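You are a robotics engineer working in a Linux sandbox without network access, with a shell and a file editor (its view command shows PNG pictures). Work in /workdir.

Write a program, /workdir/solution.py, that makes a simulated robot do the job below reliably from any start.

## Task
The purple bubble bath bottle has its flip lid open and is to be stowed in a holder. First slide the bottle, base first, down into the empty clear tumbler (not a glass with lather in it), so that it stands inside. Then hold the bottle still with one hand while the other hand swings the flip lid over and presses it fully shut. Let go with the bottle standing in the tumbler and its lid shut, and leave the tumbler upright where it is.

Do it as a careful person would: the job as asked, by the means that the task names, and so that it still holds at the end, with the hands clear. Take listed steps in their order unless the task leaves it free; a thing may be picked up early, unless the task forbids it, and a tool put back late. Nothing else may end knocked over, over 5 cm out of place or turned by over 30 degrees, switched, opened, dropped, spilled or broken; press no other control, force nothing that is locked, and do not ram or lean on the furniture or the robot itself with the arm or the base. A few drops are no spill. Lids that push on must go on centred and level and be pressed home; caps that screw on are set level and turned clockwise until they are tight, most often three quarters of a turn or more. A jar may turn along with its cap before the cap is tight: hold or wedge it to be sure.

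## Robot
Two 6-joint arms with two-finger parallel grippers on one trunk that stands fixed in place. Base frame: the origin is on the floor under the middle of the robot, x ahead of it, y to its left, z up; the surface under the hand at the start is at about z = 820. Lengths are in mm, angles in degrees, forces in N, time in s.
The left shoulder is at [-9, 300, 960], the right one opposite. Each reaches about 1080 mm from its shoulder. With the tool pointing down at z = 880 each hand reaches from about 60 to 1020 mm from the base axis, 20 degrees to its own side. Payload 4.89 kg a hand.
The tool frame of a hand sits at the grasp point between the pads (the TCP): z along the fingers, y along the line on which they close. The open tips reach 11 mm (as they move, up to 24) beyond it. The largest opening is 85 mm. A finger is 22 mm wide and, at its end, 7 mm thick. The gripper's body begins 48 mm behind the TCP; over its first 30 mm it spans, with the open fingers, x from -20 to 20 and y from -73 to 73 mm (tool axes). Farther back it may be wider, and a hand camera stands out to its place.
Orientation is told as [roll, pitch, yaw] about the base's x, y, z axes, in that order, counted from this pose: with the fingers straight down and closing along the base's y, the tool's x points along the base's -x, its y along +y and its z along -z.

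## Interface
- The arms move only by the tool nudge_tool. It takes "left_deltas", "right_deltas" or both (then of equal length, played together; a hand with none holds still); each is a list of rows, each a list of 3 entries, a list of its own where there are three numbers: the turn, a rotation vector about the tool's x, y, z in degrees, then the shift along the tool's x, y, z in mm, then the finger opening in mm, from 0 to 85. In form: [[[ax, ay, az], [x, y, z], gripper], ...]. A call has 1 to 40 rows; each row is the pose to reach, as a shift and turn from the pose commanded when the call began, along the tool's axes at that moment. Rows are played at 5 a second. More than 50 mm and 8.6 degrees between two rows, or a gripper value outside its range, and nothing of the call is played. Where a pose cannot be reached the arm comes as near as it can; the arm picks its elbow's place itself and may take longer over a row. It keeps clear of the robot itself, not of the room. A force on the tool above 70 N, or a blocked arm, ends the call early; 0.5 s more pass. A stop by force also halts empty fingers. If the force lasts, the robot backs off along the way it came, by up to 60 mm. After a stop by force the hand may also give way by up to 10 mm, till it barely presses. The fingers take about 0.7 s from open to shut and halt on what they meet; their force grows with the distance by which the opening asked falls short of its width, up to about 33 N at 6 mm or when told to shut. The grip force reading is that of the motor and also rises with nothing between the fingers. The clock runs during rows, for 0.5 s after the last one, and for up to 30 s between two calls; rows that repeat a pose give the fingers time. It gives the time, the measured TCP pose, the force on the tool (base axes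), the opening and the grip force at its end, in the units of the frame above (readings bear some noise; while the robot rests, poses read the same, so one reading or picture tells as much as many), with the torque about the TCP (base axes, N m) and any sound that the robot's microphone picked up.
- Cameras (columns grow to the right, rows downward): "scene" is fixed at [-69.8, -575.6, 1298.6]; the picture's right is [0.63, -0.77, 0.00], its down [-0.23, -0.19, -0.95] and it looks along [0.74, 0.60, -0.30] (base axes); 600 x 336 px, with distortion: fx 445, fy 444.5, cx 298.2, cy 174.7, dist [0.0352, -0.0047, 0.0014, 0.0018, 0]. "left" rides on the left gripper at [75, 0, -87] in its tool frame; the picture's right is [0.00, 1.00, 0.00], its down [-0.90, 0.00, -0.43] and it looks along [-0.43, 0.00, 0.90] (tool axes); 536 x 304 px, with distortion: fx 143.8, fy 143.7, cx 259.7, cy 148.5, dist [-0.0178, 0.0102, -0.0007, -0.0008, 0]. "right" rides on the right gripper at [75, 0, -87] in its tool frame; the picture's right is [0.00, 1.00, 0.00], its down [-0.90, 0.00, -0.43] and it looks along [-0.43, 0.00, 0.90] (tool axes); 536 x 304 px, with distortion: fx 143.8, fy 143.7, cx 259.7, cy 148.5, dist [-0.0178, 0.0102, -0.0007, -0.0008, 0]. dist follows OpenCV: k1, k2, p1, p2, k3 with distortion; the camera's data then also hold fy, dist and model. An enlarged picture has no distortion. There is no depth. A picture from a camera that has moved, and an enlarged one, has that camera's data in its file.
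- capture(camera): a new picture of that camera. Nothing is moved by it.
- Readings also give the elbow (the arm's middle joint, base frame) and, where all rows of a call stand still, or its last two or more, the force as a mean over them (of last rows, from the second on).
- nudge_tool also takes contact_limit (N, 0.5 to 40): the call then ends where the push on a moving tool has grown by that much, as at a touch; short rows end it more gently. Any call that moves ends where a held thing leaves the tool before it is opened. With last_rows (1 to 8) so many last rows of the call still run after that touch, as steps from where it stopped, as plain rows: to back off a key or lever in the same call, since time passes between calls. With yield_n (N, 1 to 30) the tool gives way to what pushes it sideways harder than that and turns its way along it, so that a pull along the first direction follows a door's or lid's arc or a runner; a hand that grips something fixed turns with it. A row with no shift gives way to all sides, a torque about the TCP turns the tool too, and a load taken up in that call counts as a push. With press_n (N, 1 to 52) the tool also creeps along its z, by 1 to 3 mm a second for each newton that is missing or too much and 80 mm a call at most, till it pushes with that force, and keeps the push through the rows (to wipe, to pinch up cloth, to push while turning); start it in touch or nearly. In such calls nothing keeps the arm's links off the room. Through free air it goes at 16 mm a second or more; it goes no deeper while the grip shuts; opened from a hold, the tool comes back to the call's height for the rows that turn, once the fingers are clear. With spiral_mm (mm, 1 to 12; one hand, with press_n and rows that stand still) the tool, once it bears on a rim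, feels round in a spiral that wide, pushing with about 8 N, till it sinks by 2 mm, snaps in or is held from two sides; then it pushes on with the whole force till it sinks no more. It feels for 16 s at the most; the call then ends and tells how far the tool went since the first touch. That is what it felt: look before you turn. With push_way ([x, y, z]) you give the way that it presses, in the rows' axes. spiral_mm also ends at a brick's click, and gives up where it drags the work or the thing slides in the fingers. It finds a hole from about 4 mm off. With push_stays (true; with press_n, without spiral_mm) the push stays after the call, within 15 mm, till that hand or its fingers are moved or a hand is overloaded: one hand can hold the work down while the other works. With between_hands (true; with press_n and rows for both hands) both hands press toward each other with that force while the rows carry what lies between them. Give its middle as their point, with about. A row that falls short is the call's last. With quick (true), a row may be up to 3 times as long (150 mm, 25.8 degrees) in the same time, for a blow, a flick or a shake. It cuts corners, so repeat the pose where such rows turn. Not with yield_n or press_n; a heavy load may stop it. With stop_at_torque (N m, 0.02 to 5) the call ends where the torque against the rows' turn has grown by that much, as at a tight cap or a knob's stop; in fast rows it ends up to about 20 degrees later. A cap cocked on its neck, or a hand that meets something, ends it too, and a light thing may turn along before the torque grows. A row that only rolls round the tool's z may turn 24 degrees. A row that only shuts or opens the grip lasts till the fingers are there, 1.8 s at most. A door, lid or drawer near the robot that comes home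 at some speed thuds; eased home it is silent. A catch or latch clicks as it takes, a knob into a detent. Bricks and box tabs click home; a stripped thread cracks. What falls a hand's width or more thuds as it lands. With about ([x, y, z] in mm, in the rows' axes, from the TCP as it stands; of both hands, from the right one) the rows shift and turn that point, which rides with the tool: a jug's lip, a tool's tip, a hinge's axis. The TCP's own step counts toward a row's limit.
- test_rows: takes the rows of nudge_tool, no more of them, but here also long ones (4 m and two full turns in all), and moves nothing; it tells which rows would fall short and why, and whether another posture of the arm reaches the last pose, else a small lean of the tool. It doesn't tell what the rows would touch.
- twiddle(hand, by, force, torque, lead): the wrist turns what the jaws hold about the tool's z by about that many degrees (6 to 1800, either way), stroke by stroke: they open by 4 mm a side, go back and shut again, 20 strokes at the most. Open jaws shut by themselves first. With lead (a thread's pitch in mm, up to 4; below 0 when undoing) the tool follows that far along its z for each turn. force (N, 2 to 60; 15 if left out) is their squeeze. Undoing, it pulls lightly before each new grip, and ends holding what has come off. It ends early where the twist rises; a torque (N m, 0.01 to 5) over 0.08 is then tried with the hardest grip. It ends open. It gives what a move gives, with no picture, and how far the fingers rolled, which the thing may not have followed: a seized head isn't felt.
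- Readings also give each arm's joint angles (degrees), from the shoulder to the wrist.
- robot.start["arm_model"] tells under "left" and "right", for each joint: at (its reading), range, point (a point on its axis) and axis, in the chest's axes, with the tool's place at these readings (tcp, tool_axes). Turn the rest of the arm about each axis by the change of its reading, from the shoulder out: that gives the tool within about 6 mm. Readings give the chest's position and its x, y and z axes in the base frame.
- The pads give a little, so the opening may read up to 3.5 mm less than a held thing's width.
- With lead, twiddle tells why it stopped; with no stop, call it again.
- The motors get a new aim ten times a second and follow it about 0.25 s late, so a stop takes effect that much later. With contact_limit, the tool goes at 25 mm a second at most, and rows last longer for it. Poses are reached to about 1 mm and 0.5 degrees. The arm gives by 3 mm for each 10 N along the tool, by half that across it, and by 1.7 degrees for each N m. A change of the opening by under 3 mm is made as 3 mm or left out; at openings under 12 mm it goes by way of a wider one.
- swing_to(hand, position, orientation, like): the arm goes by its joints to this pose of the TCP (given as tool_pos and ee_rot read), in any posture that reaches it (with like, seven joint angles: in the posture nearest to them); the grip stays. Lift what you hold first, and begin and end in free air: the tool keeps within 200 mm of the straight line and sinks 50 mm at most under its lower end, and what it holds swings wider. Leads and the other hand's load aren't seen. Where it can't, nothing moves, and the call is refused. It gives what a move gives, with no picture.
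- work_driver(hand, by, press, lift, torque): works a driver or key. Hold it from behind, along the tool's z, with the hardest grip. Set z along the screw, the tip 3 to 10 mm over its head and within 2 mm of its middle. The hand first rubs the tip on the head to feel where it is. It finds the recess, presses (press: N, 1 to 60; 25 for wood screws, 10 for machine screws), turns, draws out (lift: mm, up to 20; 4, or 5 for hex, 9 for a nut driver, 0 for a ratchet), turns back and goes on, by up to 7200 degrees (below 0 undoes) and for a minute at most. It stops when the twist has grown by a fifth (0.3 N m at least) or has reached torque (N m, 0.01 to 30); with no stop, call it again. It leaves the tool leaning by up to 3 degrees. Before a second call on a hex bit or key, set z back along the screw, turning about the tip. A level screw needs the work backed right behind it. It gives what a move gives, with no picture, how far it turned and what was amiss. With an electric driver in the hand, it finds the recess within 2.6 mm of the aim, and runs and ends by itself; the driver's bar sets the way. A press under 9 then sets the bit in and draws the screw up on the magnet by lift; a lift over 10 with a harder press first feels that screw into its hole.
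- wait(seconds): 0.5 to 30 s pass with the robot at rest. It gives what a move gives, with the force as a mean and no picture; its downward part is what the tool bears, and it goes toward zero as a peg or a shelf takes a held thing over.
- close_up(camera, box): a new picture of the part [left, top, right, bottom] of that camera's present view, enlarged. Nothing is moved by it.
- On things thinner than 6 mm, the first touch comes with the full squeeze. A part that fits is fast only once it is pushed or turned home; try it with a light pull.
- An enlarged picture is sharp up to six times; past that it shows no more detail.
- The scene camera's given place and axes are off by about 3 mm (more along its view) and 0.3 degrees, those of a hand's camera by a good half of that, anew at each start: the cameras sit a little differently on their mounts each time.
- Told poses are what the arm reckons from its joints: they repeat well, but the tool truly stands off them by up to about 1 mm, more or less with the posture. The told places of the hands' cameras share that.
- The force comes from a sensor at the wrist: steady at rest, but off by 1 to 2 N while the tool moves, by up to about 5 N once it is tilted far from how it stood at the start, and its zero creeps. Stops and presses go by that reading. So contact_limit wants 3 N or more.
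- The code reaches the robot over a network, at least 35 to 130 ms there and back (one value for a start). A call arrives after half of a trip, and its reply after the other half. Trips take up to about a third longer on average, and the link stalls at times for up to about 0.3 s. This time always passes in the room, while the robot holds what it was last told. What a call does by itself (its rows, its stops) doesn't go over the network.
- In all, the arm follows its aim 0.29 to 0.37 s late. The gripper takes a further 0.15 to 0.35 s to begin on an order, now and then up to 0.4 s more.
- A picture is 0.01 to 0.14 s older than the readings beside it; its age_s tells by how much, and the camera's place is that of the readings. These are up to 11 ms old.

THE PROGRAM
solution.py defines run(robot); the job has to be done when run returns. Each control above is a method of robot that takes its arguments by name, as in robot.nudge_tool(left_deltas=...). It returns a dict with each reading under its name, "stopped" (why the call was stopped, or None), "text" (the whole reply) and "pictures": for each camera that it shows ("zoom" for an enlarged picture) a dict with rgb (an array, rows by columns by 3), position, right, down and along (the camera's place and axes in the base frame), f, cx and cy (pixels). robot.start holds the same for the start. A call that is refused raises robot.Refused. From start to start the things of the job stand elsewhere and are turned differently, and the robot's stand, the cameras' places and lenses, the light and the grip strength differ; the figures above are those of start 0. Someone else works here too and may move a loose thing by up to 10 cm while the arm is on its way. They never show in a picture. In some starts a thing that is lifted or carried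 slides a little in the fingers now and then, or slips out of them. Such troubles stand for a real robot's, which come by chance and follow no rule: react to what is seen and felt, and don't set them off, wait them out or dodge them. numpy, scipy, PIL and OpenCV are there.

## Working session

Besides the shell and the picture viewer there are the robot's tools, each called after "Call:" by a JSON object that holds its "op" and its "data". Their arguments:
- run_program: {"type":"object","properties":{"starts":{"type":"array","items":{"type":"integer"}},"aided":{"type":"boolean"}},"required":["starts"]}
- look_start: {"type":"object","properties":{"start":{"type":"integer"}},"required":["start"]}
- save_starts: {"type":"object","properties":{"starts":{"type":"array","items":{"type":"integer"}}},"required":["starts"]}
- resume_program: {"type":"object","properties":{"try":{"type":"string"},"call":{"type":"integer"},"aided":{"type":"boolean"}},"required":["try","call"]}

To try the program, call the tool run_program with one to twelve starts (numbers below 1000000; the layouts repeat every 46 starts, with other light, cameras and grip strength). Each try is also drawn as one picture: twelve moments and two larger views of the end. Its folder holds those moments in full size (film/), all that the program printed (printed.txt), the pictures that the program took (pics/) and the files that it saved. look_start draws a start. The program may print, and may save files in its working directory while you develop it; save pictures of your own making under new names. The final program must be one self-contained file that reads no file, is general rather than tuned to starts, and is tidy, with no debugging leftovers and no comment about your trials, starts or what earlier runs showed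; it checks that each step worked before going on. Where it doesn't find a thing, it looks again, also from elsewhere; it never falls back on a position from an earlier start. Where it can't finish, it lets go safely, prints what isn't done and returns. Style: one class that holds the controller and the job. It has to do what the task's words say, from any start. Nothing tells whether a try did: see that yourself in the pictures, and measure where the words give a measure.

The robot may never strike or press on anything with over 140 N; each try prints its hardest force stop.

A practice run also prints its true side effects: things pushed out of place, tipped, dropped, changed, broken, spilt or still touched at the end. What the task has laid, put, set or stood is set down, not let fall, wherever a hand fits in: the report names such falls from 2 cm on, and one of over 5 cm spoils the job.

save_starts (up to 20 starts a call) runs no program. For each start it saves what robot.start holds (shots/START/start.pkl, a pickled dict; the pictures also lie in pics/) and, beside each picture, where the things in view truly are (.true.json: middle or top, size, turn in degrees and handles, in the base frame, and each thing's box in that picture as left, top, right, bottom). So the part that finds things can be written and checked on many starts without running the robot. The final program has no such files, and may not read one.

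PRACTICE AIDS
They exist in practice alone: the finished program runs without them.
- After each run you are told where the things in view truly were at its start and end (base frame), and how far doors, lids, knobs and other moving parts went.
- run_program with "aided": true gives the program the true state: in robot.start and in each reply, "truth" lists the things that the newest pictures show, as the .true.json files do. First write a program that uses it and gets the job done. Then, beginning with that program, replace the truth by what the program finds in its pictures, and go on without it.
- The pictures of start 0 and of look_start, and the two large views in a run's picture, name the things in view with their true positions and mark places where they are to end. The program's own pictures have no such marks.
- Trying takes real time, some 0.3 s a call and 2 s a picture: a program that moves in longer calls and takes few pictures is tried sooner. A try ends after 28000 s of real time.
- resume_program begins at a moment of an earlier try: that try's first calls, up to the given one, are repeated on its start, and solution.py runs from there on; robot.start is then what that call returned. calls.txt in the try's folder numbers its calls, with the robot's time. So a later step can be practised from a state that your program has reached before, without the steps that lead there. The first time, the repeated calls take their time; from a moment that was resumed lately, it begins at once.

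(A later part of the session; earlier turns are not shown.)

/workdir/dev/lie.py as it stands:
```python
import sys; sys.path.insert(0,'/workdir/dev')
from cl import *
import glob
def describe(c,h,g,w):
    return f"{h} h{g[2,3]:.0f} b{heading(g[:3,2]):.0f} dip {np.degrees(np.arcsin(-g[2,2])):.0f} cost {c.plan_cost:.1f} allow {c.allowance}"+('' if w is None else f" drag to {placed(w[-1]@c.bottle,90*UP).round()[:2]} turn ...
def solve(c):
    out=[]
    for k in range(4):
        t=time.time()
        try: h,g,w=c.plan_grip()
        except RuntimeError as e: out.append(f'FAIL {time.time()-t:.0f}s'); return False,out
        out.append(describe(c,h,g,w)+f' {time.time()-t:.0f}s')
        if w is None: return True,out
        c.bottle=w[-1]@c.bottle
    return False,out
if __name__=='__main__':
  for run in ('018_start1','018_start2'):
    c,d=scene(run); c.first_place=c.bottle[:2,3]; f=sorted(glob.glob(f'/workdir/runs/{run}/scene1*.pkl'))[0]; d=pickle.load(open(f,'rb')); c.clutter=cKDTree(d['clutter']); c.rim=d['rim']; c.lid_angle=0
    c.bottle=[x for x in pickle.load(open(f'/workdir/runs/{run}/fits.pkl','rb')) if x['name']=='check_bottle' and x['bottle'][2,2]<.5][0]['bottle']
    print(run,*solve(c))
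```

```bash
cd /workdir && sed -n 420,860p dev/main.py
```

```text
    @staticmethod
    def project(view, points):
        offset = points - view["position"]
        depth = np.maximum(offset @ view["along"], 1e-3)
        x, y = offset @ view["right"] / depth, offset @ view["down"] / depth
        if "dist" in view:
            k1, k2, p1, p2 = view["dist"][:4]
            x, y = np.clip(x, -4, 4), np.clip(y, -4, 4)
            r2 = np.minimum(x * x + y * y, 5)
            gain = 1 + k1 * r2 + k2 * r2 * r2
            x, y = (x * gain + 2 * p1 * x * y + p2 * (r2 + 2 * x * x),
                    y * gain + 2 * p2 * x * y + p1 * (r2 + 2 * y * y))
        pixels = np.stack([view["cx"] + view["f"] * x, view["cy"] + view.get("fy", view["f"]) * y], -1)
        return np.clip(pixels, -999, 1999).astype(np.float32)

    @staticmethod
    def rays(view, pixels):
        matrix = np.array([[view["f"], 0, view["cx"]], [0, view["fy"], view["cy"]], [0, 0, 1]])
        flat = cv2.undistortPoints(pixels.reshape(-1, 1, 2).astype(float), matrix, view["dist"]).reshape(pixels.shape)
        return flat[..., :1] * view["right"] + flat[..., 1:] * view["down"] + view["along"]

    def sample(self, view, points, outside=np.nan):
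        return cv2.remap(view["tone"], self.project(view, points), None, cv2.INTER_LINEAR,
                         borderMode=cv2.BORDER_CONSTANT, borderValue=(outside,) * 4)

    @staticmethod
    def unblocked(eye, points, solid):
        """Which points the eye sees past this solid."""
        sight, centres = unit(points - eye), solid[:, :3] - eye
        along = np.clip(sight @ centres.T, 0, norm(points - eye, axis=1)[:, None])
        return ((centres ** 2).sum(1) - 2 * along * (sight @ centres.T) + along ** 2 > solid[:, 3] ** 2).all(1)

    def clearest(self, views, solid, count):
        """The views that show the most of this solid."""
        def worth(view):
            pixels = self.project(view, solid[:, :3])
            shown = ((pixels > 0) & (pixels < view["rgb"].shape[1::-1])).all(1)
            shown &= self.unblocked(view["position"], solid[:, :3], view["arms"])
            return shown.mean() ** 2 * view["f"] / norm(solid[:, :3].mean(0) - view["position"])
        return sorted(views, key=worth)[-count:]

    # ------------------------------------------------------------------ fitting shapes to pictures

    def part_seen(self, eye, points, lid_angle, beyond=150):
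        """The part of the bottle that the eye meets first on its way through each point (bottle's frame)."""
        march = points[:, None] + unit(points - eye)[:, None] * np.arange(-180, beyond, 1.5)[:, None]
        cell = np.clip(np.rint(march + (40, 25, 1)).astype(int), 0, np.array(self.parts.shape) - 1)
        part = self.parts[cell[..., 0], cell[..., 1], cell[..., 2]]
        x, y, z = placed(inv(self.lid_frame(lid_angle)), march).transpose(2, 0, 1)
        part[(x * x + y * y < CAP_RADIUS ** 2) & (z > LID_UNDER) & (z < LID_TOP)] = LID
        return part[np.arange(len(part)), (part > NOTHING).argmax(1)]

    def bottle_edges(self, eye, bottle, lid_angle, lid_only=False):
        """Points on the edges that the bottle shows to this eye, the way across each, and its kind."""
        eye = placed(inv(bottle), eye)
        curves = [(placed(self.lid_frame(lid_angle), ring(CAP_RADIUS, level, 25)), LID)
                  for level in (LID_UNDER, LID_TOP)] + ([] if lid_only else self.curves)
        points = np.vstack([(curve[1:] + curve[:-1]) / 2 for curve, _ in curves])
        across = np.cross(np.vstack([np.diff(curve, axis=0) for curve, _ in curves]), points - eye)
        owner = np.concatenate([np.full(len(curve) - 1, part) for curve, part in curves])
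        if not lid_only:
            slope = (self.normals * (self.surface - eye)).sum(-1)
            horizon = np.nonzero(slope[:, 1:] * slope[:, :-1] < 0)
            points, across = np.vstack([points, self.surface[horizon]]), np.vstack([across, self.normals[horizon]])
            owner = np.r_[owner, np.full(len(horizon[0]), PURPLE)]
        sight = unit(points - eye)
        across = unit(across - sight * (across * sight).sum(1, keepdims=True))
        before, after = (self.part_seen(eye, points + side * across, lid_angle) for side in (-1.5, 1.5))
        low, high = np.minimum(before, after), np.maximum(before, after)
        facing = (unit(points * (1, 2.6, 0)) * sight).sum(1) < -0.15
        keep = (low != high) & np.select([owner == PURPLE, owner == LABEL],
                                         [low == NOTHING, (low == PURPLE) & (high == LABEL) & facing], high == owner)
        across[after == PURPLE] *= -1
        kind = np.where((before == PURPLE) | (after == PURPLE), PURPLE_EDGE, PLAIN_EDGE)
        return placed(bottle, points[keep]), across[keep] @ bottle[:3, :3].T, kind[keep]

    def rim_edges(self, eye, rim, bottle):
        outward = ring(1, 0, 61)[1:]
        points = rim[:3] + rim[3] * outward
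        across = unit(np.cross(np.cross(UP, outward), points - eye))
        keep = np.ones(len(points), bool)
        if bottle is not None:
            local = inv(bottle)
            keep = self.part_seen(placed(local, eye), placed(local, points), self.lid_angle) == NOTHING
        return points[keep], across[keep], np.full(keep.sum(), DARK_LINE)

    def edge_evidence(self, view, points, across, kind, offsets):
        """How clearly the picture shows an edge of the right kind at each offset from each point."""
        profile = self.sample(view, points[:, None] + across[:, None] * offsets[:, None])
        seen = np.isfinite(profile).all((1, 2)) & self.unblocked(view["position"], points, view["arms"])
        profile, reach = np.nan_to_num(profile), offsets[-1] - 5
        pixel = norm(points.mean(0) - view["position"]) / view["f"]
        width = max(0.5, reach / 12, 0.7 * pixel) / (offsets[1] - offsets[0])
        step = ndimage.gaussian_filter1d(profile, width, axis=1, order=1, mode="nearest") * width * 2.5
        grey = profile[..., :3].mean(-1)
        dip = np.subtract(*(ndimage.gaussian_filter1d(grey, width * k, axis=1, mode="nearest") for k in (3, 1)))
        purple = ndimage.uniform_filter1d(profile[..., 3], 10, axis=1, mode="nearest")
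        inner, outer = np.roll(purple, 7, 1), np.roll(purple, -7, 1)
        strength = np.choose(kind[:, None], [
            np.sqrt((step[..., :3] ** 2).mean(-1)) * (1 - np.maximum(inner, outer)) / 0.12,
            (step[..., 1] - 0.4 * step[..., 3]) * (0.4 + 0.6 * inner) * (1 - outer) / 0.2,
            (dip - 0.3 * abs(step[..., 1])) / 0.03])
        peak = (strength >= np.roll(strength, 1, 1)) & (strength > np.maximum(np.roll(strength, -1, 1), 0))
        return (peak & seen[:, None] & (abs(offsets) <= reach)) * strength ** 2 / (1 + strength ** 2), seen

    def align(self, views, bottle=None, play=(1,) * 6, rim=None, rim_play=(20, 20, 0.5, 0.2), reaches=(14, 8, 5, 3)):
        """Fit the bottle's pose and the tumbler's rim (x, y, z, radius) to the edges in these views.

        play tells how far each may be off, in mm and degrees. Each camera may be a little off too.
        Returns both, the share of their edges that was found, and the views with their cameras put right.
        """
        target = rim[:3] if bottle is None else bottle[:3, 3]
        slack = [(2 + 0.003 * norm(view["position"] - target)) * (1 if view["camera"] in SIDE else 2) for view in views]
        stiffness = np.r_[play[:3], np.radians(play[3:]), rim_play, np.repeat(slack, 3)] ** -2.0
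        total = np.zeros(len(stiffness))
        fit = {"bottle": bottle, "rim": rim, "views": views, "bottle_match": 0.0, "rim_match": 0.0}
        for reach in reaches:
            offsets, rows = np.arange(-reach - 5, reach + 5.01, 0.4), []
            middle = None if bottle is None else placed(fit["bottle"], (0, 0, GRIP_HEIGHT))
            for index, view in enumerate(fit["views"]):
                edges = [] if bottle is None else [self.bottle_edges(view["position"], fit["bottle"], self.lid_angle)]
                edges += [] if rim is None else [self.rim_edges(view["position"], fit["rim"], fit["bottle"])]
                points, across, kind = map(np.concatenate, zip(*edges))
                if not len(points):
                    continue
                slopes, on_rim = np.zeros((len(points), len(total))), kind == DARK_LINE
                if bottle is not None:
                    slopes[~on_rim, :6] = np.c_[across, np.cross(points - middle, across)][~on_rim]
                if rim is not None:
                    slopes[on_rim, 6:10] = np.c_[across, (across * unit(points - fit["rim"][:3])).sum(1)][on_rim]
                slopes[:, 10 + 3 * index:13 + 3 * index] = -across
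                rows.append((slopes, kind, *self.edge_evidence(view, points, across, kind, offsets)))
            if not rows:
                break
            slopes, kind, evidence, seen = map(np.concatenate, zip(*rows))
            trust = np.where(kind == PLAIN_EDGE, 0.2 if reach > 6 else 0.6, 1)[:, None] * evidence ** 2
            change = np.zeros(len(total))
            for blur in reach * np.geomspace(0.6, 0.22, 10):
                near = trust * np.exp(-0.5 * ((offsets - (slopes @ change)[:, None]) / blur) ** 2)
                mass = near.sum(1) + 1e-9
                weight = mass / (mass + 0.3) / (blur ** 2 + 1) / 2
                change = np.linalg.solve(slopes.T @ (slopes * weight[:, None]) + np.diag(stiffness),
                                         slopes.T @ (weight * (near @ offsets) / mass) - stiffness * total)
            total += change
            if bottle is not None:
                fit["bottle"] = rigid(middle + change[:3], np.degrees(change[3:6])) @ rigid(-middle) @ fit["bottle"]
            if rim is not None:
                fit["rim"] = rim + total[6:10]
            fit["views"] = [dict(view, position=view["position"] + shift)
                            for view, shift in zip(views, total[10:].reshape(-1, 3))]
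            found = (evidence * (abs(offsets - (slopes @ change)[:, None]) < 1.3)).max(1)
            for name, own in (("bottle_match", kind != DARK_LINE), ("rim_match", kind == DARK_LINE)):
                fit[name] = found[own].sum() / (seen[own].sum() + 20)
        return fit

    def best_fit(self, views, guesses, play, **options):
        """Try each guess at the bottle's pose roughly, then finish the one that matches best."""
        if len(guesses) > 1:
            fits = [self.align(views, guess, play, reaches=(20, 11, 6)) for guess in guesses]
            guesses = [max(fits, key=lambda fit: fit["bottle_match"])["bottle"]]
        return self.align(views, guesses[0], play, **options)

    def measure_lid(self, fit):
        """The lid's angle at which its outline matches the pictures best."""
        angles, offsets, scores = np.arange(0, LID_STOP + 1, 5), np.arange(-7, 7.01, 0.4), []
        for angle in angles:
            found, count = 0.0, 10
            for view in fit["views"]:
                edges = self.bottle_edges(view["position"], fit["bottle"], angle, lid_only=True)
                if len(edges[0]):
                    evidence, seen = self.edge_evidence(view, *edges, offsets)
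                    found += (evidence * np.exp(-0.5 * (offsets / 1.3) ** 2)).max(1).sum()
                    count += seen.sum()
            scores.append(found / count)
        self.lid_scores = scores
        return angles[np.argmax(scores)]

    # ------------------------------------------------------------------ finding things

    @staticmethod
    def level_grid(height, step):
        x, y = np.meshgrid(np.arange(150, 1200, step), np.arange(-800, 900, step))
        return np.stack([x, y, np.full(x.shape, height)], -1).astype(float)

    @staticmethod
    def peaks(grid, maps, count, near=None):
        """The places where the best third of these maps agrees most."""
        score = np.sort(maps, 0)[-max(2, len(maps) // 3):].mean(0)
        if near is not None:
            score[norm(grid[..., :2] - near[:2], axis=-1) > 160] = -1
        places = []
        for _ in range(count):
            places.append(grid[np.unravel_index(score.argmax(), score.shape)])
            score[norm(grid - places[-1], axis=-1) < 50] = -1
        return places

    def rim_places(self, views, count, near=None):
        """Places where a thin dark ring of the tumbler's size lies at the height of its rim."""
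        step, maps = 3, []
        grid = self.level_grid(RIM_HEIGHT, step)

        def shifted(image, way):
            matrix = np.float32([[1, 0, way[0] / step], [0, 1, way[1] / step]])
            return cv2.warpAffine(image, matrix, image.shape[::-1], borderMode=cv2.BORDER_REPLICATE)

        for view in views:
            grey, votes = self.sample(view, grid)[..., :3].mean(-1), 0
            for way in ring(1, 0, 25)[:12]:
                dark = np.minimum(shifted(grey, 7 * way), shifted(grey, -7 * way)) - grey
                dark = np.nan_to_num(np.clip(dark / 0.08, 0, 1))
                votes = votes + shifted(dark, RIM_RADIUS * way) + shifted(dark, -RIM_RADIUS * way)
            maps.append(cv2.dilate(votes, np.ones((3, 3))))
        return self.peaks(grid, maps, count, near)

    def purple_places(self, views, height, count):
        """Places where a purple patch as large as the bottle's shoulder lies at this height."""
        grid = self.level_grid(height, 5)
        patches = [self.sample(view, grid, 0)[..., 3] for view in views]
        maps = [cv2.GaussianBlur(patch, (0, 0), 3.2) - cv2.GaussianBlur(patch, (0, 0), 9) for patch in patches]
        return self.peaks(grid, maps, count)

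    def has_lather(self, views, rim):
        """Lather is whiter than the counter around the glass, which an empty glass lets show through."""
        inside = np.stack([ring(radius, -72, 24) for radius in (4, 10, 16)]) + rim[:3]
        around = np.stack([ring(radius, -91, 24) for radius in (50, 58, 66)]) + rim[:3]
        tones = [[self.sample(view, points, 0) for points in (inside, around)] for view in views]
        tints = np.median([[tone[..., 2] - tone[..., 0] for tone in pair] for pair in tones], axis=(2, 3))
        return np.median(tints[:, 0] - tints[:, 1]) > 0.13

    def find_tumbler(self, views):
        """Of the rings in sight, take the clearest one that tops an empty glass of the tumbler's size."""
        fits = []
        for place in self.rim_places(views, 3, near=self.rim):
            glass = balls(np.vstack([ring(RIM_RADIUS, -depth, 12) for depth in (0, 85)]) + place, 0)
            shown = self.clearest(views, glass, 7)
            rim = self.align(shown, rim=np.r_[place, RIM_RADIUS], rim_play=(20, 20, 15, 4))["rim"]
            if abs(rim[2] - RIM_HEIGHT) < 9 and abs(rim[3] - RIM_RADIUS) < 2.5:
                if self.rim is not None or not self.has_lather(shown, rim):
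                    fits.append(self.align(shown, rim=np.r_[rim[:2], RIM_HEIGHT, RIM_RADIUS], reaches=(6, 4)))
        best = max(fits, key=lambda fit: fit["rim_match"], default=None)
        if best is None or best["rim_match"] < 0.8 * MATCHED:
            raise RuntimeError("the tumbler is not in sight")
        self.rim = best["rim"]

    def bottle_guesses(self, views):
        """Sets of poses that the bottle may have: standing, in the tumbler, or lying on a broad face."""
        for place in self.purple_places(views, COUNTER + 132, 2):
            if norm(place[:2] - self.rim[:2]) > 50:
                yield [rigid((*place[:2], COUNTER), yaw * UP) for yaw in range(0, 360, 45)], (25, 25, 1, 0.3, 0.3, 30)
        yield [rigid((*self.rim[:2], SEATED), yaw * UP) @ rigid(turn=(lean, 0, 0))
               for yaw in range(0, 360, 45) for lean in (-12, 0, 12)], (4, 4, 10, 4, 4, 30)
        for place in self.purple_places(views, COUNTER + 30, 3):
            lying = [rigid((*place[:2], COUNTER + 21), yaw * UP) @ rigid(turn=(face, 0, 0)) @ rigid(-128 * UP)
                     for yaw in range(0, 360, 30) for face in (90, -90)]
            yield lying, (25, 25, 5, 4, 4, 25)

    def find_bottle(self, views):
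        fits = []
        for guesses, play in self.bottle_guesses(views):
            shown = self.clearest(views, np.vstack([self.bottle_solid(guess)[::8] for guess in guesses]), 5)
            fits.append(self.best_fit(shown, guesses, play))
            if fits[-1]["bottle_match"] > 1.5 * MATCHED:
                break
        best = max(fits, key=lambda fit: fit["bottle_match"])
        if best["bottle_match"] < MATCHED:
            raise RuntimeError("the bottle is not in sight")
        self.bottle = best["bottle"]
        if self.first_place is None:
            self.first_place = self.bottle[:2, 3]

    def depth_points(self, view, others):
        """Points above the counter, found by trying level after level for each pixel of this view."""
        levels = np.r_[0, np.arange(COUNTER - 24, COUNTER + 290, 8)]
        own = view["tone"][:int(0.62 * len(view["tone"])), :, :3]
        size = own.shape[1::-1]
        pixels = np.stack(np.meshgrid(*map(np.arange, size)), -1)
        rays = self.rays(view, pixels[::4, ::4])
        rays /= np.minimum(rays[..., 2:], -0.05)

        def mean(image):
            return cv2.blur(image, (7, 7))

        def summed(image):
            return cv2.transform(image, np.ones((1, 3), np.float32))

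        own_mean = mean(own)
        own_spread = summed(mean(own * own) - own_mean ** 2)
        colours, scores = [np.ascontiguousarray(other["tone"][..., :3]) for other in others], []
        for level in levels:
            points, alike = view["position"] + rays * (level - view["position"][2]), []
            for other, colour in zip(others, colours):
                lookup = cv2.warpAffine(self.project(other, points), np.float32([[4, 0, 0], [0, 4, 0]]), size,
                                        borderMode=cv2.BORDER_REPLICATE)
                seen = cv2.remap(colour, lookup, None, cv2.INTER_LINEAR, borderMode=cv2.BORDER_REPLICATE)
                seen_mean = mean(seen)
                spread = summed(mean(seen * seen) - seen_mean ** 2 + 0.05 * (seen_mean - own_mean) ** 2)
                alike.append(2 * summed(mean(own * seen) - own_mean * seen_mean) / (own_spread + spread + 0.002))
            scores.append(np.sort(alike, 0)[-3:].mean(0))
        scores = np.array(scores)
        best, height = scores.max(0), levels[scores.argmax(0)]
        rival = np.where(abs(levels[:, None, None] - height) > 35, scores, -1).max(0)
        sure = (best > 0.65) & (best > rival + 0.12) & (height > COUNTER + 25) & (height < levels[-1])
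        if not sure.any():
            return np.zeros((0, 3))
        rays = self.rays(view, pixels[sure])
        return view["position"] + rays * ((height[sure] - view["position"][2]) / rays[:, 2])[:, None]

    def map_clutter(self, views):
        """Everything else that stands on the counter, as columns under the points that three views agree on."""
        views, clouds = [view for view in views if view["camera"] in SIDE], []
        bottle = cKDTree(np.vstack([self.bottle_solid(self.bottle @ rigid(turn=turn * UP))[:, :3] for turn in (0, 180)]))
        for view in views:
            apart = [norm(other["position"] - view["position"]) for other in views]
            unlike = [gap + 400 * norm(other["along"] - view["along"]) + 1e4 * (gap < 50)
                      for gap, other in zip(apart, views)]
            points = self.depth_points(view, [views[index] for index in np.argsort(unlike)[:5]])
            smear = points[:, None] + unit(points - view["position"])[:, None] * np.arange(-30, 61, 10)[:, None]
            clouds.append(points[bottle.query(smear, distance_upper_bound=30)[0].min(1) > 24])
        points = np.vstack(clouds)
        votes = sum(cKDTree(cloud).query(points, distance_upper_bound=10)[0] < 10 for cloud in clouds if len(cloud))
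        points = points[votes >= 3]
        points = points[norm(points[:, :2] - self.rim[:2], axis=1) > np.where(points[:, 2] > RIM_HEIGHT + 25, 50, 60)]
        points = points[cKDTree(self.bottle_solid(self.bottle)[:, :2]).query(points[:, :2])[0] > 14]
        cells, counts = np.unique(np.rint(points / 8), axis=0, return_counts=True)
        tops = cells[counts >= 4] * 8
        columns = np.unique(np.vstack([tops - depth * UP for depth in range(0, 290, 8)]), axis=0)
        self.clutter = cKDTree(columns[columns[:, 2] > COUNTER])

    def survey(self, attempt):
        """Look over the counter from many places, from somewhat different ones at each attempt."""
        views = [self.picture(camera) for camera in CAMERAS]
        hands = sorted(SIDE, key=lambda hand: abs(self.where(hand)[1, 3]))
        for hand in hands:
            self.fingers(hand, SHUT)
        for spot in SURVEY:
            for hand in hands:
                self.travel(hand, self.station(hand, np.add(spot, (0, 0, -25 * (attempt % 2), -5 * (attempt % 3)))))
                views.append(self.picture(hand))
        for hand in hands:
            self.park(hand)
        views.append(self.picture("scene"))
        self.find_tumbler(views)
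        self.find_bottle(views)
        self.map_clutter(views)
        for hand, side in SIDE.items():
            self.leeway[hand] = max(self.leeway[hand], side * self.rim[1] + 260, side * self.bottle[1, 3] + 260)

    def watch(self, hand, target, coming=()):
        """Put a free hand where its camera sees the target from another side than the other hand's does."""
        self.fingers(hand, SHUT)
        poses = [self.where(OTHER[hand]), *coming]
        busy = np.vstack([self.arm_solid(OTHER[hand], pose, OPEN, strict=False) for pose in poses])
        things = [busy, self.tumbler_solid(), self.bottle_solid(self.bottle)]
        taken = heading(target - placed(poses[-1], LENS_IN_TOOL))
        straight, options = heading(target - self.base(hand)), []
        marks = target + np.outer((-80, 0, 80), UP)
        for veer, dip, away in product(range(-45, 46, 15), (25, 38, 52), (270, 340, 430, 540)):
            pose = pointing((0, 0, 0), straight + veer, dip + 4)
            eye = target - away * pointing((0, 0, 0), straight + veer, dip)[:3, 2]
            pose[:3, 3] = eye - pose[:3, :3] @ LENS_IN_TOOL
            room = self.room(hand, [pose], SHUT, things)
            if room > 30:
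                sights = eye + (marks - eye)[:, None] * np.linspace(0.1, 0.85, 25)[:, None]
                clear = (self.clutter.query(sights)[0].min(1) > 6) & self.unblocked(eye, marks, busy)
                square = abs(np.sin(np.radians(straight + veer - taken)))
                options.append((4 * (1 - square) + 4 * (1 - clear.mean()) + away / 200 + dip / 30 + abs(veer) / 50
                                + max(0, 70 - room) / 25, len(options), pose))
        for _, _, pose in sorted(options)[:8]:
            if self.route(hand, pose):
                self.travel(hand, pose)
                return
        raise RuntimeError(f"the {hand} hand has no place to look from")

    # ------------------------------------------------------------------ planning

    @staticmethod
    def tightness(room):
        """What it costs to have only so much room."""
        return np.inf if room < 0 else (max(0, 35 - room) / 12) ** 2

    def awkwardness(self, hand, pose):
        """What it costs to point the fingers aside from where the arm reaches."""
        reach = unit((pose[:3, 3] - self.base(hand))[:2])
        return 3 * (norm(pose[:2, 2]) - pose[:2, 2] @ reach)

    def in_tumbler(self, bottle):
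        return norm(bottle[:2, 3] - self.rim[:2]) < 20 and bottle[2, 3] < RIM_HEIGHT - 25

    def lid_path(self, bottle, tool):
        """Poses at which shut fingers, turned like this tool, just touch the lid on its way over."""
        hand = placed(tool, self.hand_solid(SHUT) - (0, 0, 18, 0))
        backs, path = np.arange(40.0, 3, -1), []
        for angle in np.r_[np.arange(min(self.lid_angle + 22, LID_STOP + 4), 22, -11), 16]:
            lid, away = bottle @ self.lid_frame(angle), (bottle @ self.lid_frame(min(angle, LID_AJAR)))[:3, 2]
            tips = placed(lid, (0, -8, LID_TOP)) + backs[:, None] * away
            x, y, z = placed(inv(lid), tips[:, None] + hand[:, :3]).transpose(2, 0, 1)
            apart = np.hypot(np.maximum(np.hypot(x, y + 1) - CAP_RADIUS - 1, 0), z - np.clip(z, LID_UNDER, LID_TOP))
            touching = (apart < hand[:, 3]).any(1)
            if touching[0]:
                return None
            tip = tips[touching.argmax()] + (9 if angle > LID_STOP else 1) * away
            path.append(rigid(tip - 18 * tool[:3, 2]) @ tool)
        return path

    def plan_closing(self, holder, bottle, grip):
        """The cheapest way for the other hand to swing the lid of the bottle so held: its cost and its poses."""
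        hand, best = OTHER[holder], (np.inf, None)
        if grip[2, 3] > GRIP_HEIGHT + 25:
            return best
        holding_arm = self.arm_solid(holder, bottle @ grip, self.width(grip), strict=False) - (0, 0, 0, 4)
        straight = heading(bottle[:3, 3] - self.base(hand))
        options = sorted(((90 - dip) / 30 + abs(veer) / 50 + abs(roll) / 90, dip, veer, roll)
                         for dip, veer, roll in product((90, 72, 55, 40, 28), (0, -25, 25, -50, 50), (0, -90, 90)))
        for cost, dip, veer, roll in options:
            if cost >= best[0]:
                break
            tool = pointing((0, 0, 0), straight + veer, dip, roll)
            if self.arm_solid(hand, rigid(placed(bottle, HINGE + 100 * UP)) @ tool, SHUT) is None:
                continue
            path = self.lid_path(bottle, tool)
            if path is None:
                continue
            path.insert(0, rigid(70 * UP) @ path[0])
            if self.room(hand, self.line(*path[:2], 20), SHUT, [self.bottle_solid(bottle)]) < 3:
                continue
            checked = path[:1] + path[1::3] + [rigid(shift * UP) @ path[-1] for shift in (-12, 60)]
            cost += self.tightness(self.room(hand, checked, SHUT, [holding_arm]) - 8)
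            best = min(best, (cost, path), key=COST)
        return best

    def plan_opening(self, holder, bottle, grip):
        """The cheapest way for the other hand to pinch a shut lid by its sides and lift it open: cost and poses."""
        holding_arm = self.arm_solid(holder, bottle @ grip, self.width(grip), strict=False) - (0, 0, 0, 4)
        best, middle = (np.inf, None), (LID_UNDER + LID_TOP) / 2 * UP
        for dip, bearing, roll in product((90, 75, 60, 48), (90, 270), (0, 180)):
            pinch = pointing((0, 0, 0), bearing, dip, roll) @ rigid(-19.5 * UP)
            path = [bottle @ rigid(placed(self.lid_frame(angle), middle)) @ pinch for angle in range(0, 101, 10)]
            path = [rigid(60 * UP) @ path[0], *path, rigid(70 * UP) @ path[-1]]
            room = self.room(OTHER[holder], path[:2] + path[-2:], 62, [holding_arm])
            best = min(best, (self.tightness(room - 8) + (90 - dip) / 20, path), key=COST)
        return best
```

```bash
cd /workdir && sed -n 860,1293p dev/main.py
```

```text
        return best

    def width(self, grip):
        """How thick the bottle is between the fingers."""
        return 2 * norm(self.section(GRIP_HEIGHT)[:2] * grip[:2, 1])

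    def spread(self, grip):
        """How far the fingers open to pass the bottle."""
        return min(OPEN, round(self.width(grip)) + 28.0)

    def grips(self, bottle, shapes=CARRYING_GRIPS, lift=0.0):
        """The ways to take hold of the bottle at this pose, cheapest first: cost, hand and the hand's pose on it."""
        options, solid = [], self.bottle_solid(np.eye(4))
        things = [] if self.in_tumbler(bottle) else [self.tumbler_solid()]
        for height, bearing, dip, roll in shapes:
            grip = pointing(height * UP, bearing, dip, roll) @ rigid(-5 * UP)
            approach, opening = [grip @ rigid(-back * UP) for back in (0, 30, 60, 90)], self.spread(grip)
            tool = bottle @ grip
            poses = [bottle @ pose for pose in approach] + [self.standoff(tool), rigid(lift * UP) @ tool]
            costs = {hand: self.tightness(self.room(hand, poses, opening, things)) for hand in SIDE}
            if np.isfinite(min(costs.values())) and distance(
                    np.vstack([placed(pose, self.hand_solid(opening)) for pose in approach]), solid) > 2:
                options += [(cost + self.awkwardness(hand, tool) + abs(dip - 35) / 12 + 4 * (bearing % 180 > 0),
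                             hand, grip) for hand, cost in costs.items() if np.isfinite(cost)]
        return sorted(options, key=COST)

    def plan_holding(self, bottle):
        """The cheapest way to hold the stowed bottle while its lid is shut: cost, hand and grip."""
        best = (np.inf, None, None)
        for cost, hand, grip in self.grips(bottle):
            if cost >= best[0]:
                break
            best = min(best, (cost + self.plan_closing(hand, bottle, grip)[0], hand, grip), key=COST)
        return best

    def plan_stowing(self, hand, grip):
        """The cheapest pose for the bottle in the tumbler, given this grip: its cost and that pose."""
        options, best = [], (np.inf, None)
        for yaw in range(0, 360, 12):
            bottle = rigid((*self.rim[:2], SEATED), yaw * UP)
            tool = bottle @ grip
            poses = [rigid(rise * UP) @ tool for rise in (120, 60, 0)] + [tool @ rigid(-95 * UP)]
            room = self.room(hand, poses, self.spread(grip), [])
            options.append((self.awkwardness(hand, tool) + self.tightness(room), bottle))
        for cost, bottle in sorted(options, key=COST):
            if cost >= best[0]:
                break
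            closing = self.plan_closing(hand, bottle, grip)[0]
            if min(closing, best[0] - cost) > REGRIP_COST:
                closing = min(closing, REGRIP_COST + self.plan_holding(bottle)[0])
            best = min(best, (cost + closing, bottle), key=COST)
        return best

    def plan_taking(self, bottle, stowing_costs):
        """The cheapest way to take the bottle up from this pose and stow it: cost, hand and grip."""
        best = (np.inf, None, None)
        for cost, hand, grip in self.grips(bottle, lift=LIFT):
            if cost >= best[0]:
                break
            key = (hand, grip.tobytes())
            if key not in stowing_costs:
                stowing_costs[key] = self.plan_stowing(hand, grip)[0]
            best = min(best, (cost + stowing_costs[key], hand, grip), key=COST)
        return best

    def drag_ways(self):
        """Free ways to slide and turn the bottle, as lists of motions; they keep to where the counter is known."""
        middle, solid = placed(self.bottle, 90 * UP), self.bottle_solid(self.bottle)[::3]

        def clearance(motion):
            moved = placed(motion, solid)
            return min(self.clutter.query(moved[:, :3])[0].min(), distance(moved, self.tumbler_solid()) - 10)

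        needed, along = min(clearance(np.eye(4)), 20) - 4, unit(self.rim[:2] - self.first_place)
        spots = [middle[:2]] + [self.rim[:2] - back * along + aside * along[::-1] * (1, -1) for aside in (-50, 0, 50)
                                for back in np.arange(140, norm(self.rim[:2] - self.first_place) + 90, 70)]
        for spot, turn in product(spots, range(-120, 121, 30)):
            goal = rigid((*spot, middle[2]), turn * UP)
            for first in (0, 80, -80):
                halfway = rigid(middle + first * self.bottle[:3, 2] * (1, 1, 0))
                poses = (self.line(rigid(middle), halfway, 15) if first else []) + self.line(halfway, goal, 15)
                way = [pose @ rigid(-middle) for pose in poses]
                if len(way) > 3 and not np.allclose(way[-1], np.eye(4)) \
                        and all(clearance(motion) >= needed for motion in way[::-2]):
                    yield way
                    break

    def plan_dragging(self, stowing_costs):
        """How to drag the bottle to where it can be taken up, or else nearer: cost, hand, grip and way."""
        options, best = [], (np.inf, None, None, None)
        grips = self.grips(self.bottle, DRAGGING_GRIPS)
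        for way in self.drag_ways() if grips else ():
            goal = way[-1] @ self.bottle
            reach = min(norm((placed(goal, 170 * UP) - self.base(hand))[:2]) for hand in SIDE)
            cost = min(self.plan_taking(goal, stowing_costs)[0], 20 + reach / 20)
            options.append((cost + len(way) / 10, way))
        for cost, way in sorted(options, key=COST):
            for grip_cost, hand, grip in grips:
                if cost + grip_cost >= best[0]:
                    break
                poses = [motion @ self.bottle @ grip for motion in way[::-2]]
                poses.append(poses[0] @ rigid(-95 * UP))
                room = self.room(hand, poses, self.spread(grip), [self.tumbler_solid()])
                best = min(best, (cost + grip_cost + self.tightness(room) / 2, hand, grip, way), key=COST)
        return best

    def plan_grip(self):
        """The hand and the grip to go on with, and a way to drag the bottle along if that has to come first.

        The clutter is mapped somewhat too large, so at a pinch the plan may cut into it a little.
        """
        for self.allowance in (0, 6, 12):
            way, stowing_costs = None, {}
            if self.in_tumbler(self.bottle):
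                cost, hand, grip = self.plan_holding(self.bottle)
            else:
                cost, hand, grip = self.plan_taking(self.bottle, stowing_costs)
                if hand is None:
                    cost, hand, grip, way = self.plan_dragging(stowing_costs)
            if hand:
                self.plan_cost = cost
                return hand, grip, way
        raise RuntimeError("there is no room to take hold of the bottle")

    @staticmethod
    def standoff(tool):
        """Where the hand waits above and behind a grip."""
        return rigid(90 * UP * (1 + tool[2, 2] ** 3)) @ tool @ rigid(-110 * UP)

    # ------------------------------------------------------------------ the job

    def check_bottle(self, either_way=False):
        """Look at the bottle again and take its pose from what is seen."""
        standing = self.bottle[2, 2] > 0.99 and not self.in_tumbler(self.bottle)
        views = self.close_ups(self.bottle_solid(self.bottle))
        fits = [self.align(views, self.bottle @ rigid(turn=turn * UP),
                           (10, 10, 1, 0.3, 0.3, 12) if standing else (8, 8, 8, 4, 4, 12))
                for turn in ((0, 180) if either_way else (0,))]
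        fit = max(fits, key=lambda fit: fit["bottle_match"])
        if fit["bottle_match"] < MATCHED:
            raise RuntimeError("the bottle is not where it was")
        self.bottle = fit["bottle"]
        return fit

    def inspect(self):
        """Look at the bottle closely with both hands, to tell its front from its back and see how the lid stands."""
        for hand in SIDE:
            self.watch(hand, placed(self.bottle, 120 * UP))
        self.lid_angle = self.measure_lid(self.check_bottle(either_way=True))

    def check_held(self, with_rim=False):
        """Make sure that the bottle is in the hand, and measure how it sits there."""
        if self.gap(self.holder) < 25:
            self.holder = self.bottle = None
            raise RuntimeError("the bottle is not in the hand")
        solid = np.vstack([self.bottle_solid(self.bottle)] + [self.tumbler_solid()] * with_rim)
        views, play = self.close_ups(solid), (8, 8, 12, 5, 5, 4)
        pivot = self.where(self.holder)
        slides = [0] + [slid for slid in np.subtract(SLID_HEIGHTS, self.grip[2, 3]) if abs(slid) > 12]
        guesses = [self.bottle @ rigid(-slid * UP) for slid in slides]
        fit = self.best_fit(views, guesses, play, rim=self.rim if with_rim else None)
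        if fit["bottle_match"] < 1.4 * MATCHED:
            guesses = [pivot @ rigid(turn=(0, swung, 0)) @ inv(pivot) @ guess
                       for guess in guesses for swung in (-24, -12, 0, 12, 24)]
            fit = self.best_fit(views, guesses, play, rim=self.rim if with_rim else None)
        if fit["bottle_match"] < MATCHED:
            raise RuntimeError("the bottle cannot be made out in the hand")
        self.bottle, self.grip = fit["bottle"], inv(fit["bottle"]) @ pivot
        return fit

    def close_on(self, hand, grip):
        """Close a hand on the bottle, looking again on the way in."""
        tool = self.bottle @ grip
        self.park(OTHER[hand])
        self.travel(hand, self.standoff(tool))
        self.fingers(hand, self.spread(grip))
        coming = [rigid(LIFT * UP) @ tool, tool @ rigid(-85 * UP), tool]
        self.watch(OTHER[hand], placed(self.bottle, 110 * UP), coming)
        for back in (85, 0):
            self.check_bottle()
            if norm((self.bottle @ grip - tool)[:3, 3]) > 15:
                raise RuntimeError("the bottle has been moved")
            tool = self.bottle @ grip
            self.way_out = hand, tool @ rigid(-95 * UP), self.spread(grip)
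            self.slide(hand, tool @ rigid(-back * UP), 15)
        self.check_bottle()
        if norm((self.bottle @ grip - tool)[:3, 3]) > 8:
            raise RuntimeError("the bottle is not between the fingers")
        self.fingers(hand, SHUT)
        if abs(self.gap(hand) - self.width(grip)) > 6:
            raise RuntimeError("the fingers did not close squarely on the bottle")
        self.holder, self.grip, self.way_out = hand, inv(self.bottle) @ self.where(hand), None
        self.picked_at = placed(self.bottle, 90 * UP)[:2]

    def take_hold(self):
        """Get a hold on the bottle that serves for the job, dragging it out first if it lies awkwardly."""
        for _ in range(4):
            hand, grip, way = self.plan_grip()
            self.close_on(hand, grip)
            if way is None:
                return
            self.park(OTHER[hand])
            tool = self.where(hand)
            self.play(hand, [rigid(1.5 * UP) @ motion @ tool for motion in way])
            self.let_go()
        raise RuntimeError("the bottle cannot be brought within easy reach")

    def pick_up(self):
        self.rise(self.holder, LIFT)
        self.check_held()
        if self.grip[2, 3] > GRIP_HEIGHT + 42:
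            raise RuntimeError("the bottle has slid too far in the fingers")

    def carry(self, bottle):
        """Bring the held bottle to this pose. If it slides on the way, lift it clear and see how it hangs."""
        while self.travel(self.holder, bottle @ self.grip):
            self.grip = rigid((SLID_HEIGHTS[-1] - self.grip[2, 3]) * UP) @ self.grip
            self.rise(self.holder, 60)
            self.check_held()

    def refind_tumbler(self):
        """Search around the tumbler's last place, as someone may have moved it."""
        views, fits = [self.picture(camera) for camera in CAMERAS], []
        for place in self.rim_places(views, 3, near=self.rim):
            shown = self.close_ups(balls(ring(RIM_RADIUS + 10, 0, 12) + place, 0))
            fits.append(self.align(shown, rim=np.r_[place, RIM_RADIUS]))
        best = max(fits, key=lambda fit: fit["rim_match"])
        if best["rim_match"] < MATCHED:
            raise RuntimeError("the tumbler is not where it was")
        self.rim = best["rim"]

    def go_over_tumbler(self):
        """Carry the bottle upright to a place well above the tumbler, with the other hand watching."""
        hand, target = self.holder, self.plan_stowing(self.holder, self.grip)[1]
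        if target is None:
            raise RuntimeError("there is no room to stow the bottle with this grip")
        self.park(OTHER[hand])
        self.carry(rigid((RIM_HEIGHT + 55 - SEATED) * UP) @ target)
        self.watch(OTHER[hand], self.rim[:3] + 70 * UP, [target @ self.grip, self.where(hand)])

    def line_up(self):
        """Bring the bottle's base to rest just over the middle of the rim."""
        self.go_over_tumbler()
        for _ in range(8):
            fit = self.check_held(with_rim=True)
            if self.in_tumbler(self.bottle):
                return
            if fit["rim_match"] < MATCHED or norm(fit["rim"][:2] - self.rim[:2]) > 12:
                self.rise(self.holder, max(0, RIM_HEIGHT + 55 - self.bottle[2, 3]))
                self.refind_tumbler()
                self.go_over_tumbler()
                continue
            self.rim = fit["rim"]
            goal = rigid(self.rim[:3] + 14 * UP, heading(self.bottle[:3, 0]) * UP)
            error = inv(goal) @ self.bottle
            if norm(error[:3, 3] * (1, 0.6, 0.2)) < 1.2 and norm(turn_of(error)) < 1.2:
                return
            self.slide(self.holder, goal @ self.grip, 10)
        raise RuntimeError("the bottle does not come to rest over the tumbler")

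    def lower(self, depth, force):
        """Feel straight down with the holding hand; True if it touched."""
        return self.slide(self.holder, rigid(-depth * UP) @ self.where(self.holder), 5, contact_limit=force)

    def seat(self):
        """Rock the bottle upright under a light push, until the tumbler's taper holds it."""
        in_tool, height = inv(self.grip), self.bottle[2, 3]
        if height < SEATED and self.bottle[2, 2] > np.cos(np.radians(4)):
            return
        for _ in range(3):
            axes = self.where(self.holder)[:3, :3]
            righting = np.degrees(np.cross(self.bottle[:3, 2], UP)) @ axes
            steps = [rigid(turn=min(1, row / 6) * righting + angle * in_tool[:3, 0])
                     for row, angle in enumerate((0,) + (1.5, 3, 1.5, 0, -1.5, -3, -1.5, 0) * 2 + (0, 0))]
            self.nudge(self.holder, steps, press_n=20, push_way=(-axes[2]).tolist(),
                       about=placed(in_tool, 8 * UP).tolist())
            if self.bottle[2, 3] < min(height, SEATED - 2):
                break

    def insert(self):
        """Slide the bottle base first into the tumbler until that carries it."""
        for _ in range(3):
            self.line_up()
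            touched = self.lower(self.bottle[2, 3] - COUNTER - 5, 6)
            fit = self.check_held(with_rim=True)
            if touched and self.in_tumbler(self.bottle) and fit["rim_match"] > 0.6 * MATCHED:
                self.rim = fit["rim"]
                return
            self.rise(self.holder, RIM_HEIGHT + 45 - self.bottle[2, 3])
        raise RuntimeError("the bottle does not go into the tumbler")

    def open_lid(self):
        """Lift a lid that has fallen shut too early, so that it can be shut in its turn."""
        hand, path = OTHER[self.holder], self.plan_opening(self.holder, self.bottle, self.grip)[1]
        if path is None:
            return
        lookout, planned = self.where(hand), self.bottle
        self.travel(hand, path[0])
        self.fingers(hand, 62.0)
        self.check_held()
        path = [rigid(placed(self.bottle, HINGE) - placed(planned, HINGE)) @ pose for pose in path]
        self.slide(hand, path[1], 10)
        self.fingers(hand, SHUT)
        self.nudge(hand, [inv(path[1]) @ pose for pose in path[2:-1]])
        self.fingers(hand, 62.0)
        self.slide(hand, path[-1])
        self.fingers(hand, SHUT)
        self.lid_angle, self.clicked = LID_AJAR, False
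        self.travel(hand, lookout)
        self.lid_angle = self.measure_lid(self.check_held())

    def swing_lid(self, force):
        """Swing the lid over with the free hand's shut fingers and press it home."""
        hand, path = OTHER[self.holder], self.plan_closing(self.holder, self.bottle, self.grip)[1]
        if path is None:
            raise RuntimeError("this grip leaves no room to swing the lid")
        lookout = self.where(hand)
        self.travel(hand, path[0])
        self.check_held()
        path = self.lid_path(self.bottle, rigid(turn=turn_of(path[0]))) or path[1:]
        self.slide(hand, path[0], 12)
        self.play(hand, path[1:])
        self.slide(hand, rigid(-25 * self.bottle[:3, 2]) @ self.where(hand), 3, contact_limit=5)
        self.nudge(hand, [np.eye(4)] * 10, press_n=force,
                   push_way=(-self.bottle[:3, 2] @ self.where(hand)[:3, :3]).tolist())
        self.rise(hand, 60)
        self.lid_angle, self.pressed = 0.0, True
        self.travel(hand, lookout)

    def shut_lid(self):
        """Shut the lid, first taking a new hold if this one is in the way. It is shut once that is heard and seen."""
        self.lid_angle = self.measure_lid(self.check_held())
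        if self.plan_closing(self.holder, self.bottle, self.grip)[1] is None:
            self.let_go()
            self.check_bottle()
            self.take_hold()
        if self.lid_angle < 30 and not self.pressed:
            self.open_lid()
        for force in (15, 22, 28):
            self.swing_lid(force)
            self.lid_angle = self.measure_lid(self.check_held())
            if self.lid_angle <= 5 and self.clicked:
                break
        if self.lid_angle > 5:
            raise RuntimeError("the lid does not stay shut")

    def back_out(self):
        """Open the hand that is around the bottle and draw it straight back."""
        (hand, pose, opening), self.way_out = self.way_out, None
        self.fingers(hand, opening)
        self.slide(hand, pose, 15)

    def let_go(self):
        hand, self.holder = self.holder, None
        self.way_out = hand, self.where(hand) @ rigid(-95 * UP), self.spread(self.grip)
        self.back_out()

    def set_down(self):
        """Stand the bottle back on the counter where it was taken, turned so that the hand has room."""
        hand, height = self.holder, max(self.bottle[2, 3] - COUNTER, 20)
        if norm(self.bottle[:2, 3] - self.picked_at) > 40:
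            self.park(OTHER[hand])
            height = LIFT
        options = []
        for turn in range(-90, 91, 15):
            standing = rigid((*self.picked_at, COUNTER), (heading(self.bottle[:3, 0]) + turn) * UP)
            tool = standing @ self.grip
            poses = [rigid(height * UP) @ tool, tool, tool @ rigid(-95 * UP)]
            room = self.room(hand, poses, self.spread(self.grip), [self.tumbler_solid()])
            options.append((self.tightness(room + 6) + abs(turn) / 8, rigid(height * UP) @ standing))
        self.carry(min(options, key=COST)[1])
        self.lower(height + 70, 5)

    def clear_hands(self):
        """Put the bottle down safely if it is in the air, let go, and take both arms up."""
        if self.holder and self.gap(self.holder) < 25:
            self.holder = self.bottle = None
        if self.holder:
            if not self.in_tumbler(self.bottle) and self.bottle_solid(self.bottle)[:, 2].min() > COUNTER + 12:
                self.set_down()
            self.let_go()
        if self.way_out:
            self.back_out()
        for hand in sorted(SIDE, key=lambda hand: -self.where(hand)[2, 3]):
            self.park(hand)

    def stowed(self):
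        return self.bottle is not None and self.in_tumbler(self.bottle) and self.bottle[2, 2] > np.cos(np.radians(9))

    def finished(self):
        return self.stowed() and self.pressed and self.lid_angle <= 5

    def attempt(self, number):
        """Go on with the job from wherever it stands."""
        if not self.holder:
            self.survey(number)
            self.inspect()
            if self.finished():
                return
            self.take_hold()
            if not self.in_tumbler(self.bottle):
                self.pick_up()
        if not self.in_tumbler(self.bottle):
            self.insert()
        self.seat()
        self.shut_lid()
        self.let_go()
        self.lid_angle = self.measure_lid(self.check_bottle())
        if not self.finished():
            raise RuntimeError("the bottle does not stand shut in the tumbler")

    def went_well(self, step, *arguments):
        try:
            step(*arguments)
        except (RuntimeError, self.robot.Refused) as trouble:
            print(f"Setback: {trouble}.")
            return False
        return True

    def run(self):
        for number in range(ATTEMPTS):
            done = self.went_well(self.attempt, number)
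            if not self.went_well(self.clear_hands):
                self.went_well(self.clear_hands)
            if done:
                print("Done: the bottle stands in the tumbler with its lid shut.")
                return
        if not self.stowed():
            print("Not done: the bottle is not known to stand in the tumbler.")
        print("Not done: the lid is not known to be pressed shut.")


def run(robot):
    BottleStower(robot).run()
```

```bash
cd /workdir && cat dev/off.py dev/diag.py dev/mc.py; ls runs
```

```text
import sys; sys.path.insert(0,'/workdir/dev')
import pickle,time,numpy as np
from main import *
class Fake:
    class Refused(Exception): pass
    def __init__(s,start): s.start=dict(start)
    def capture(s,camera): return {'pictures':{camera:s.start['pictures'][camera]}}
def setpose(c,h,T,gap=None):
    c.state=dict(c.state); c.state[h+'_tool_pos']=T[:3,3]; c.state[h+'_ee_rot']=Rotation.from_matrix(T[:3,:3]@np.diag([-1,1,-1])).as_euler('xyz',degrees=True)
    if gap is not None: c.state[h+'_finger_gap']=gap
def load(run):
    st=int(run.split('start')[1]); c=BottleStower(Fake(pickle.load(open(f'/workdir/shots/{st%46}/start.pkl','rb'))))
    V,T=pickle.load(open(f'/workdir/runs/{run}/out.pkl','rb'))[:2]; out=[]
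    for v in V:
        if 'tool' in v:
            M=np.eye(4); M[:3,3],M[:3,:3]=v['tool']; setpose(c,v['cam'],M,0 if run[:3]=='014' else 85)
        out.append(c.prepared({k:x for k,x in v.items() if k!='tool'},v['cam']))
    return c,out,T
if __name__=='__main__':
    for run in sys.argv[1:]:
        c,V,T=load(run); t=time.time(); al=c.align; log=[]
        def spy(*a,**k):
            f=al(*a,**k); log.append(f); return f
        c.align=spy
        c.find_tumbler(V); t1=time.time()-t
        print(run,'T',(c.rim[:2]-T['spare tumbler']['centre'][:2]).round(1),[(f['rim'].round().astype(int).tolist(),round(float(f['rim_match']),2)) for f in log],round(t1,1)); log.clear()
        f=c.find_bottle(V); b=T['bubble bath bottle']
        print('   B',(c.bottle[:2,3]-b['centre'][:2]).round(1),round(wrapped(heading(c.bottle[:3,0])-b['yaw']),1),[round(float(f['bottle_match']),2) for f in log],round(time.time()-t-t1,1),'lid',c.measure_lid(f),np.round(c.lid_scores[::2],2).tolist())
import sys; sys.path.insert(0,'/workdir/dev')
from off import *
def scene(run):
    st=int(run.split('start')[1]); c=BottleStower(Fake(pickle.load(open(f'/workdir/shots/{st%46}/start.pkl','rb'))))
    d=pickle.load(open(f'/workdir/runs/{run}/scene.pkl','rb')); c.clutter=cKDTree(d['clutter']); c.bottle=d['bottle']; c.rim=d['rim']
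    for hand, side in SIDE.items():
        c.leeway[hand] = max(c.leeway[hand], side * c.rim[1] + 260, side * c.bottle[1, 3] + 260)
        setpose(c,hand,c.station(hand,PARK),0)
    return c,d
def why(c,hand,pose,opening=OPEN):
    a=c.arm_solid(hand,pose,opening)
    if a is None: return 'IK'
    d=c.clutter.query(a[:,:3]); k=(d[0]-a[:,3]).argmin()
    return f"cnt {(a[:,2]-a[:,3]).min()-COUNTER+15:.0f} lee {c.leeway[hand]-c.sprawl(hand,a)+10:.0f} clut {(d[0]-a[:,3]).min():.0f}@{c.clutter.data[d[1][k]].astype(int).tolist()}"
if __name__=='__main__':
    c,d=scene(sys.argv[1]); print(c.bottle.round(2),c.rim)
    for hand,bearing,dip in product(SIDE,(0,180,90,270),(10,22,35,46)):
        grip = pointing(GRIP_HEIGHT * UP, bearing, dip) @ rigid(-5 * UP); tool=c.bottle@grip
        print(hand,bearing,dip,round(heading(tool[:3,2])),[why(c,hand,p) for p in (tool,tool@rigid(-90*UP),c.standoff(tool),rigid(110*UP)@tool)])
import os; os.environ['OMP_NUM_THREADS']='1'; os.environ['OPENBLAS_NUM_THREADS']='1'
import sys; sys.path.insert(0,'/workdir/dev')
from lie import *
seed=int(sys.argv[1]); rng=np.random.default_rng(seed); runs=sorted(glob.glob('/workdir/runs/018_*')+glob.glob('/workdir/runs/019_*'))
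for it in range(int(sys.argv[2])):
    run=os.path.basename(runs[rng.integers(len(runs))]); c,d=scene(run); c.first_place=c.bottle[:2,3]; c.lid_angle=0
    while True:
        p=c.first_place+rng.uniform(0,1)*(c.rim[:2]-c.first_place); a=rng.uniform(0,360); u=np.array([np.cos(np.radians(a)),np.sin(np.radians(a))])
        mid=p+rng.uniform(90,170)*u
        B=rigid((*mid,COUNTER+21),(a+90+rng.normal(0,15))*UP)@rigid(turn=(90,0,0))@rigid(-90*UP)@rigid(turn=rng.choice([0,180])*UP)
        s=c.bottle_solid(B)
        if c.clutter.query(s[:,:3])[0].min()>10 and distance(s,c.tumbler_solid())>3 and mid[0]>330: break
    c.bottle=B; ok,out=solve(c)
    print('OK  ' if ok else 'FAIL',run,mid.round(),round(a),'T',c.rim[:2].round(),out,flush=True)
    if not ok: pickle.dump((run,B),open(f'/tmp/fail_{seed}_{it}.pkl','wb'))
003_start0
004_start0
005_start6
006_start0
007_start1
007_start29
008_start29
009_start29
010_start20
011_start29
012_start29
013_start10
013_start12
013_start16
013_start18
013_start21
013_start31
013_start4
013_start9
014_start10
014_start14
014_start16
014_start19
014_start2
014_start23
014_start26
014_start3
015_start16
016_start29
017_start0
017_start10
017_start16
017_start24
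017_start28
017_start32
018_start1
018_start11
018_start2
018_start24
018_start28
018_start3
018_start4
018_start5
018_start6
018_start7
018_start8
018_start9
019_start1
020_start8
021_start6
022_start6
023_start8
024_start8
025_start12
025_start13
025_start14
025_start15
025_start17
025_start18
025_start19
025_start20
025_start21
025_start22
025_start23
025_start25
026_start21
027_start1
027_start13
027_start19
027_start2
027_start21
027_start26
027_start27
027_start30
027_start31
027_start33
```

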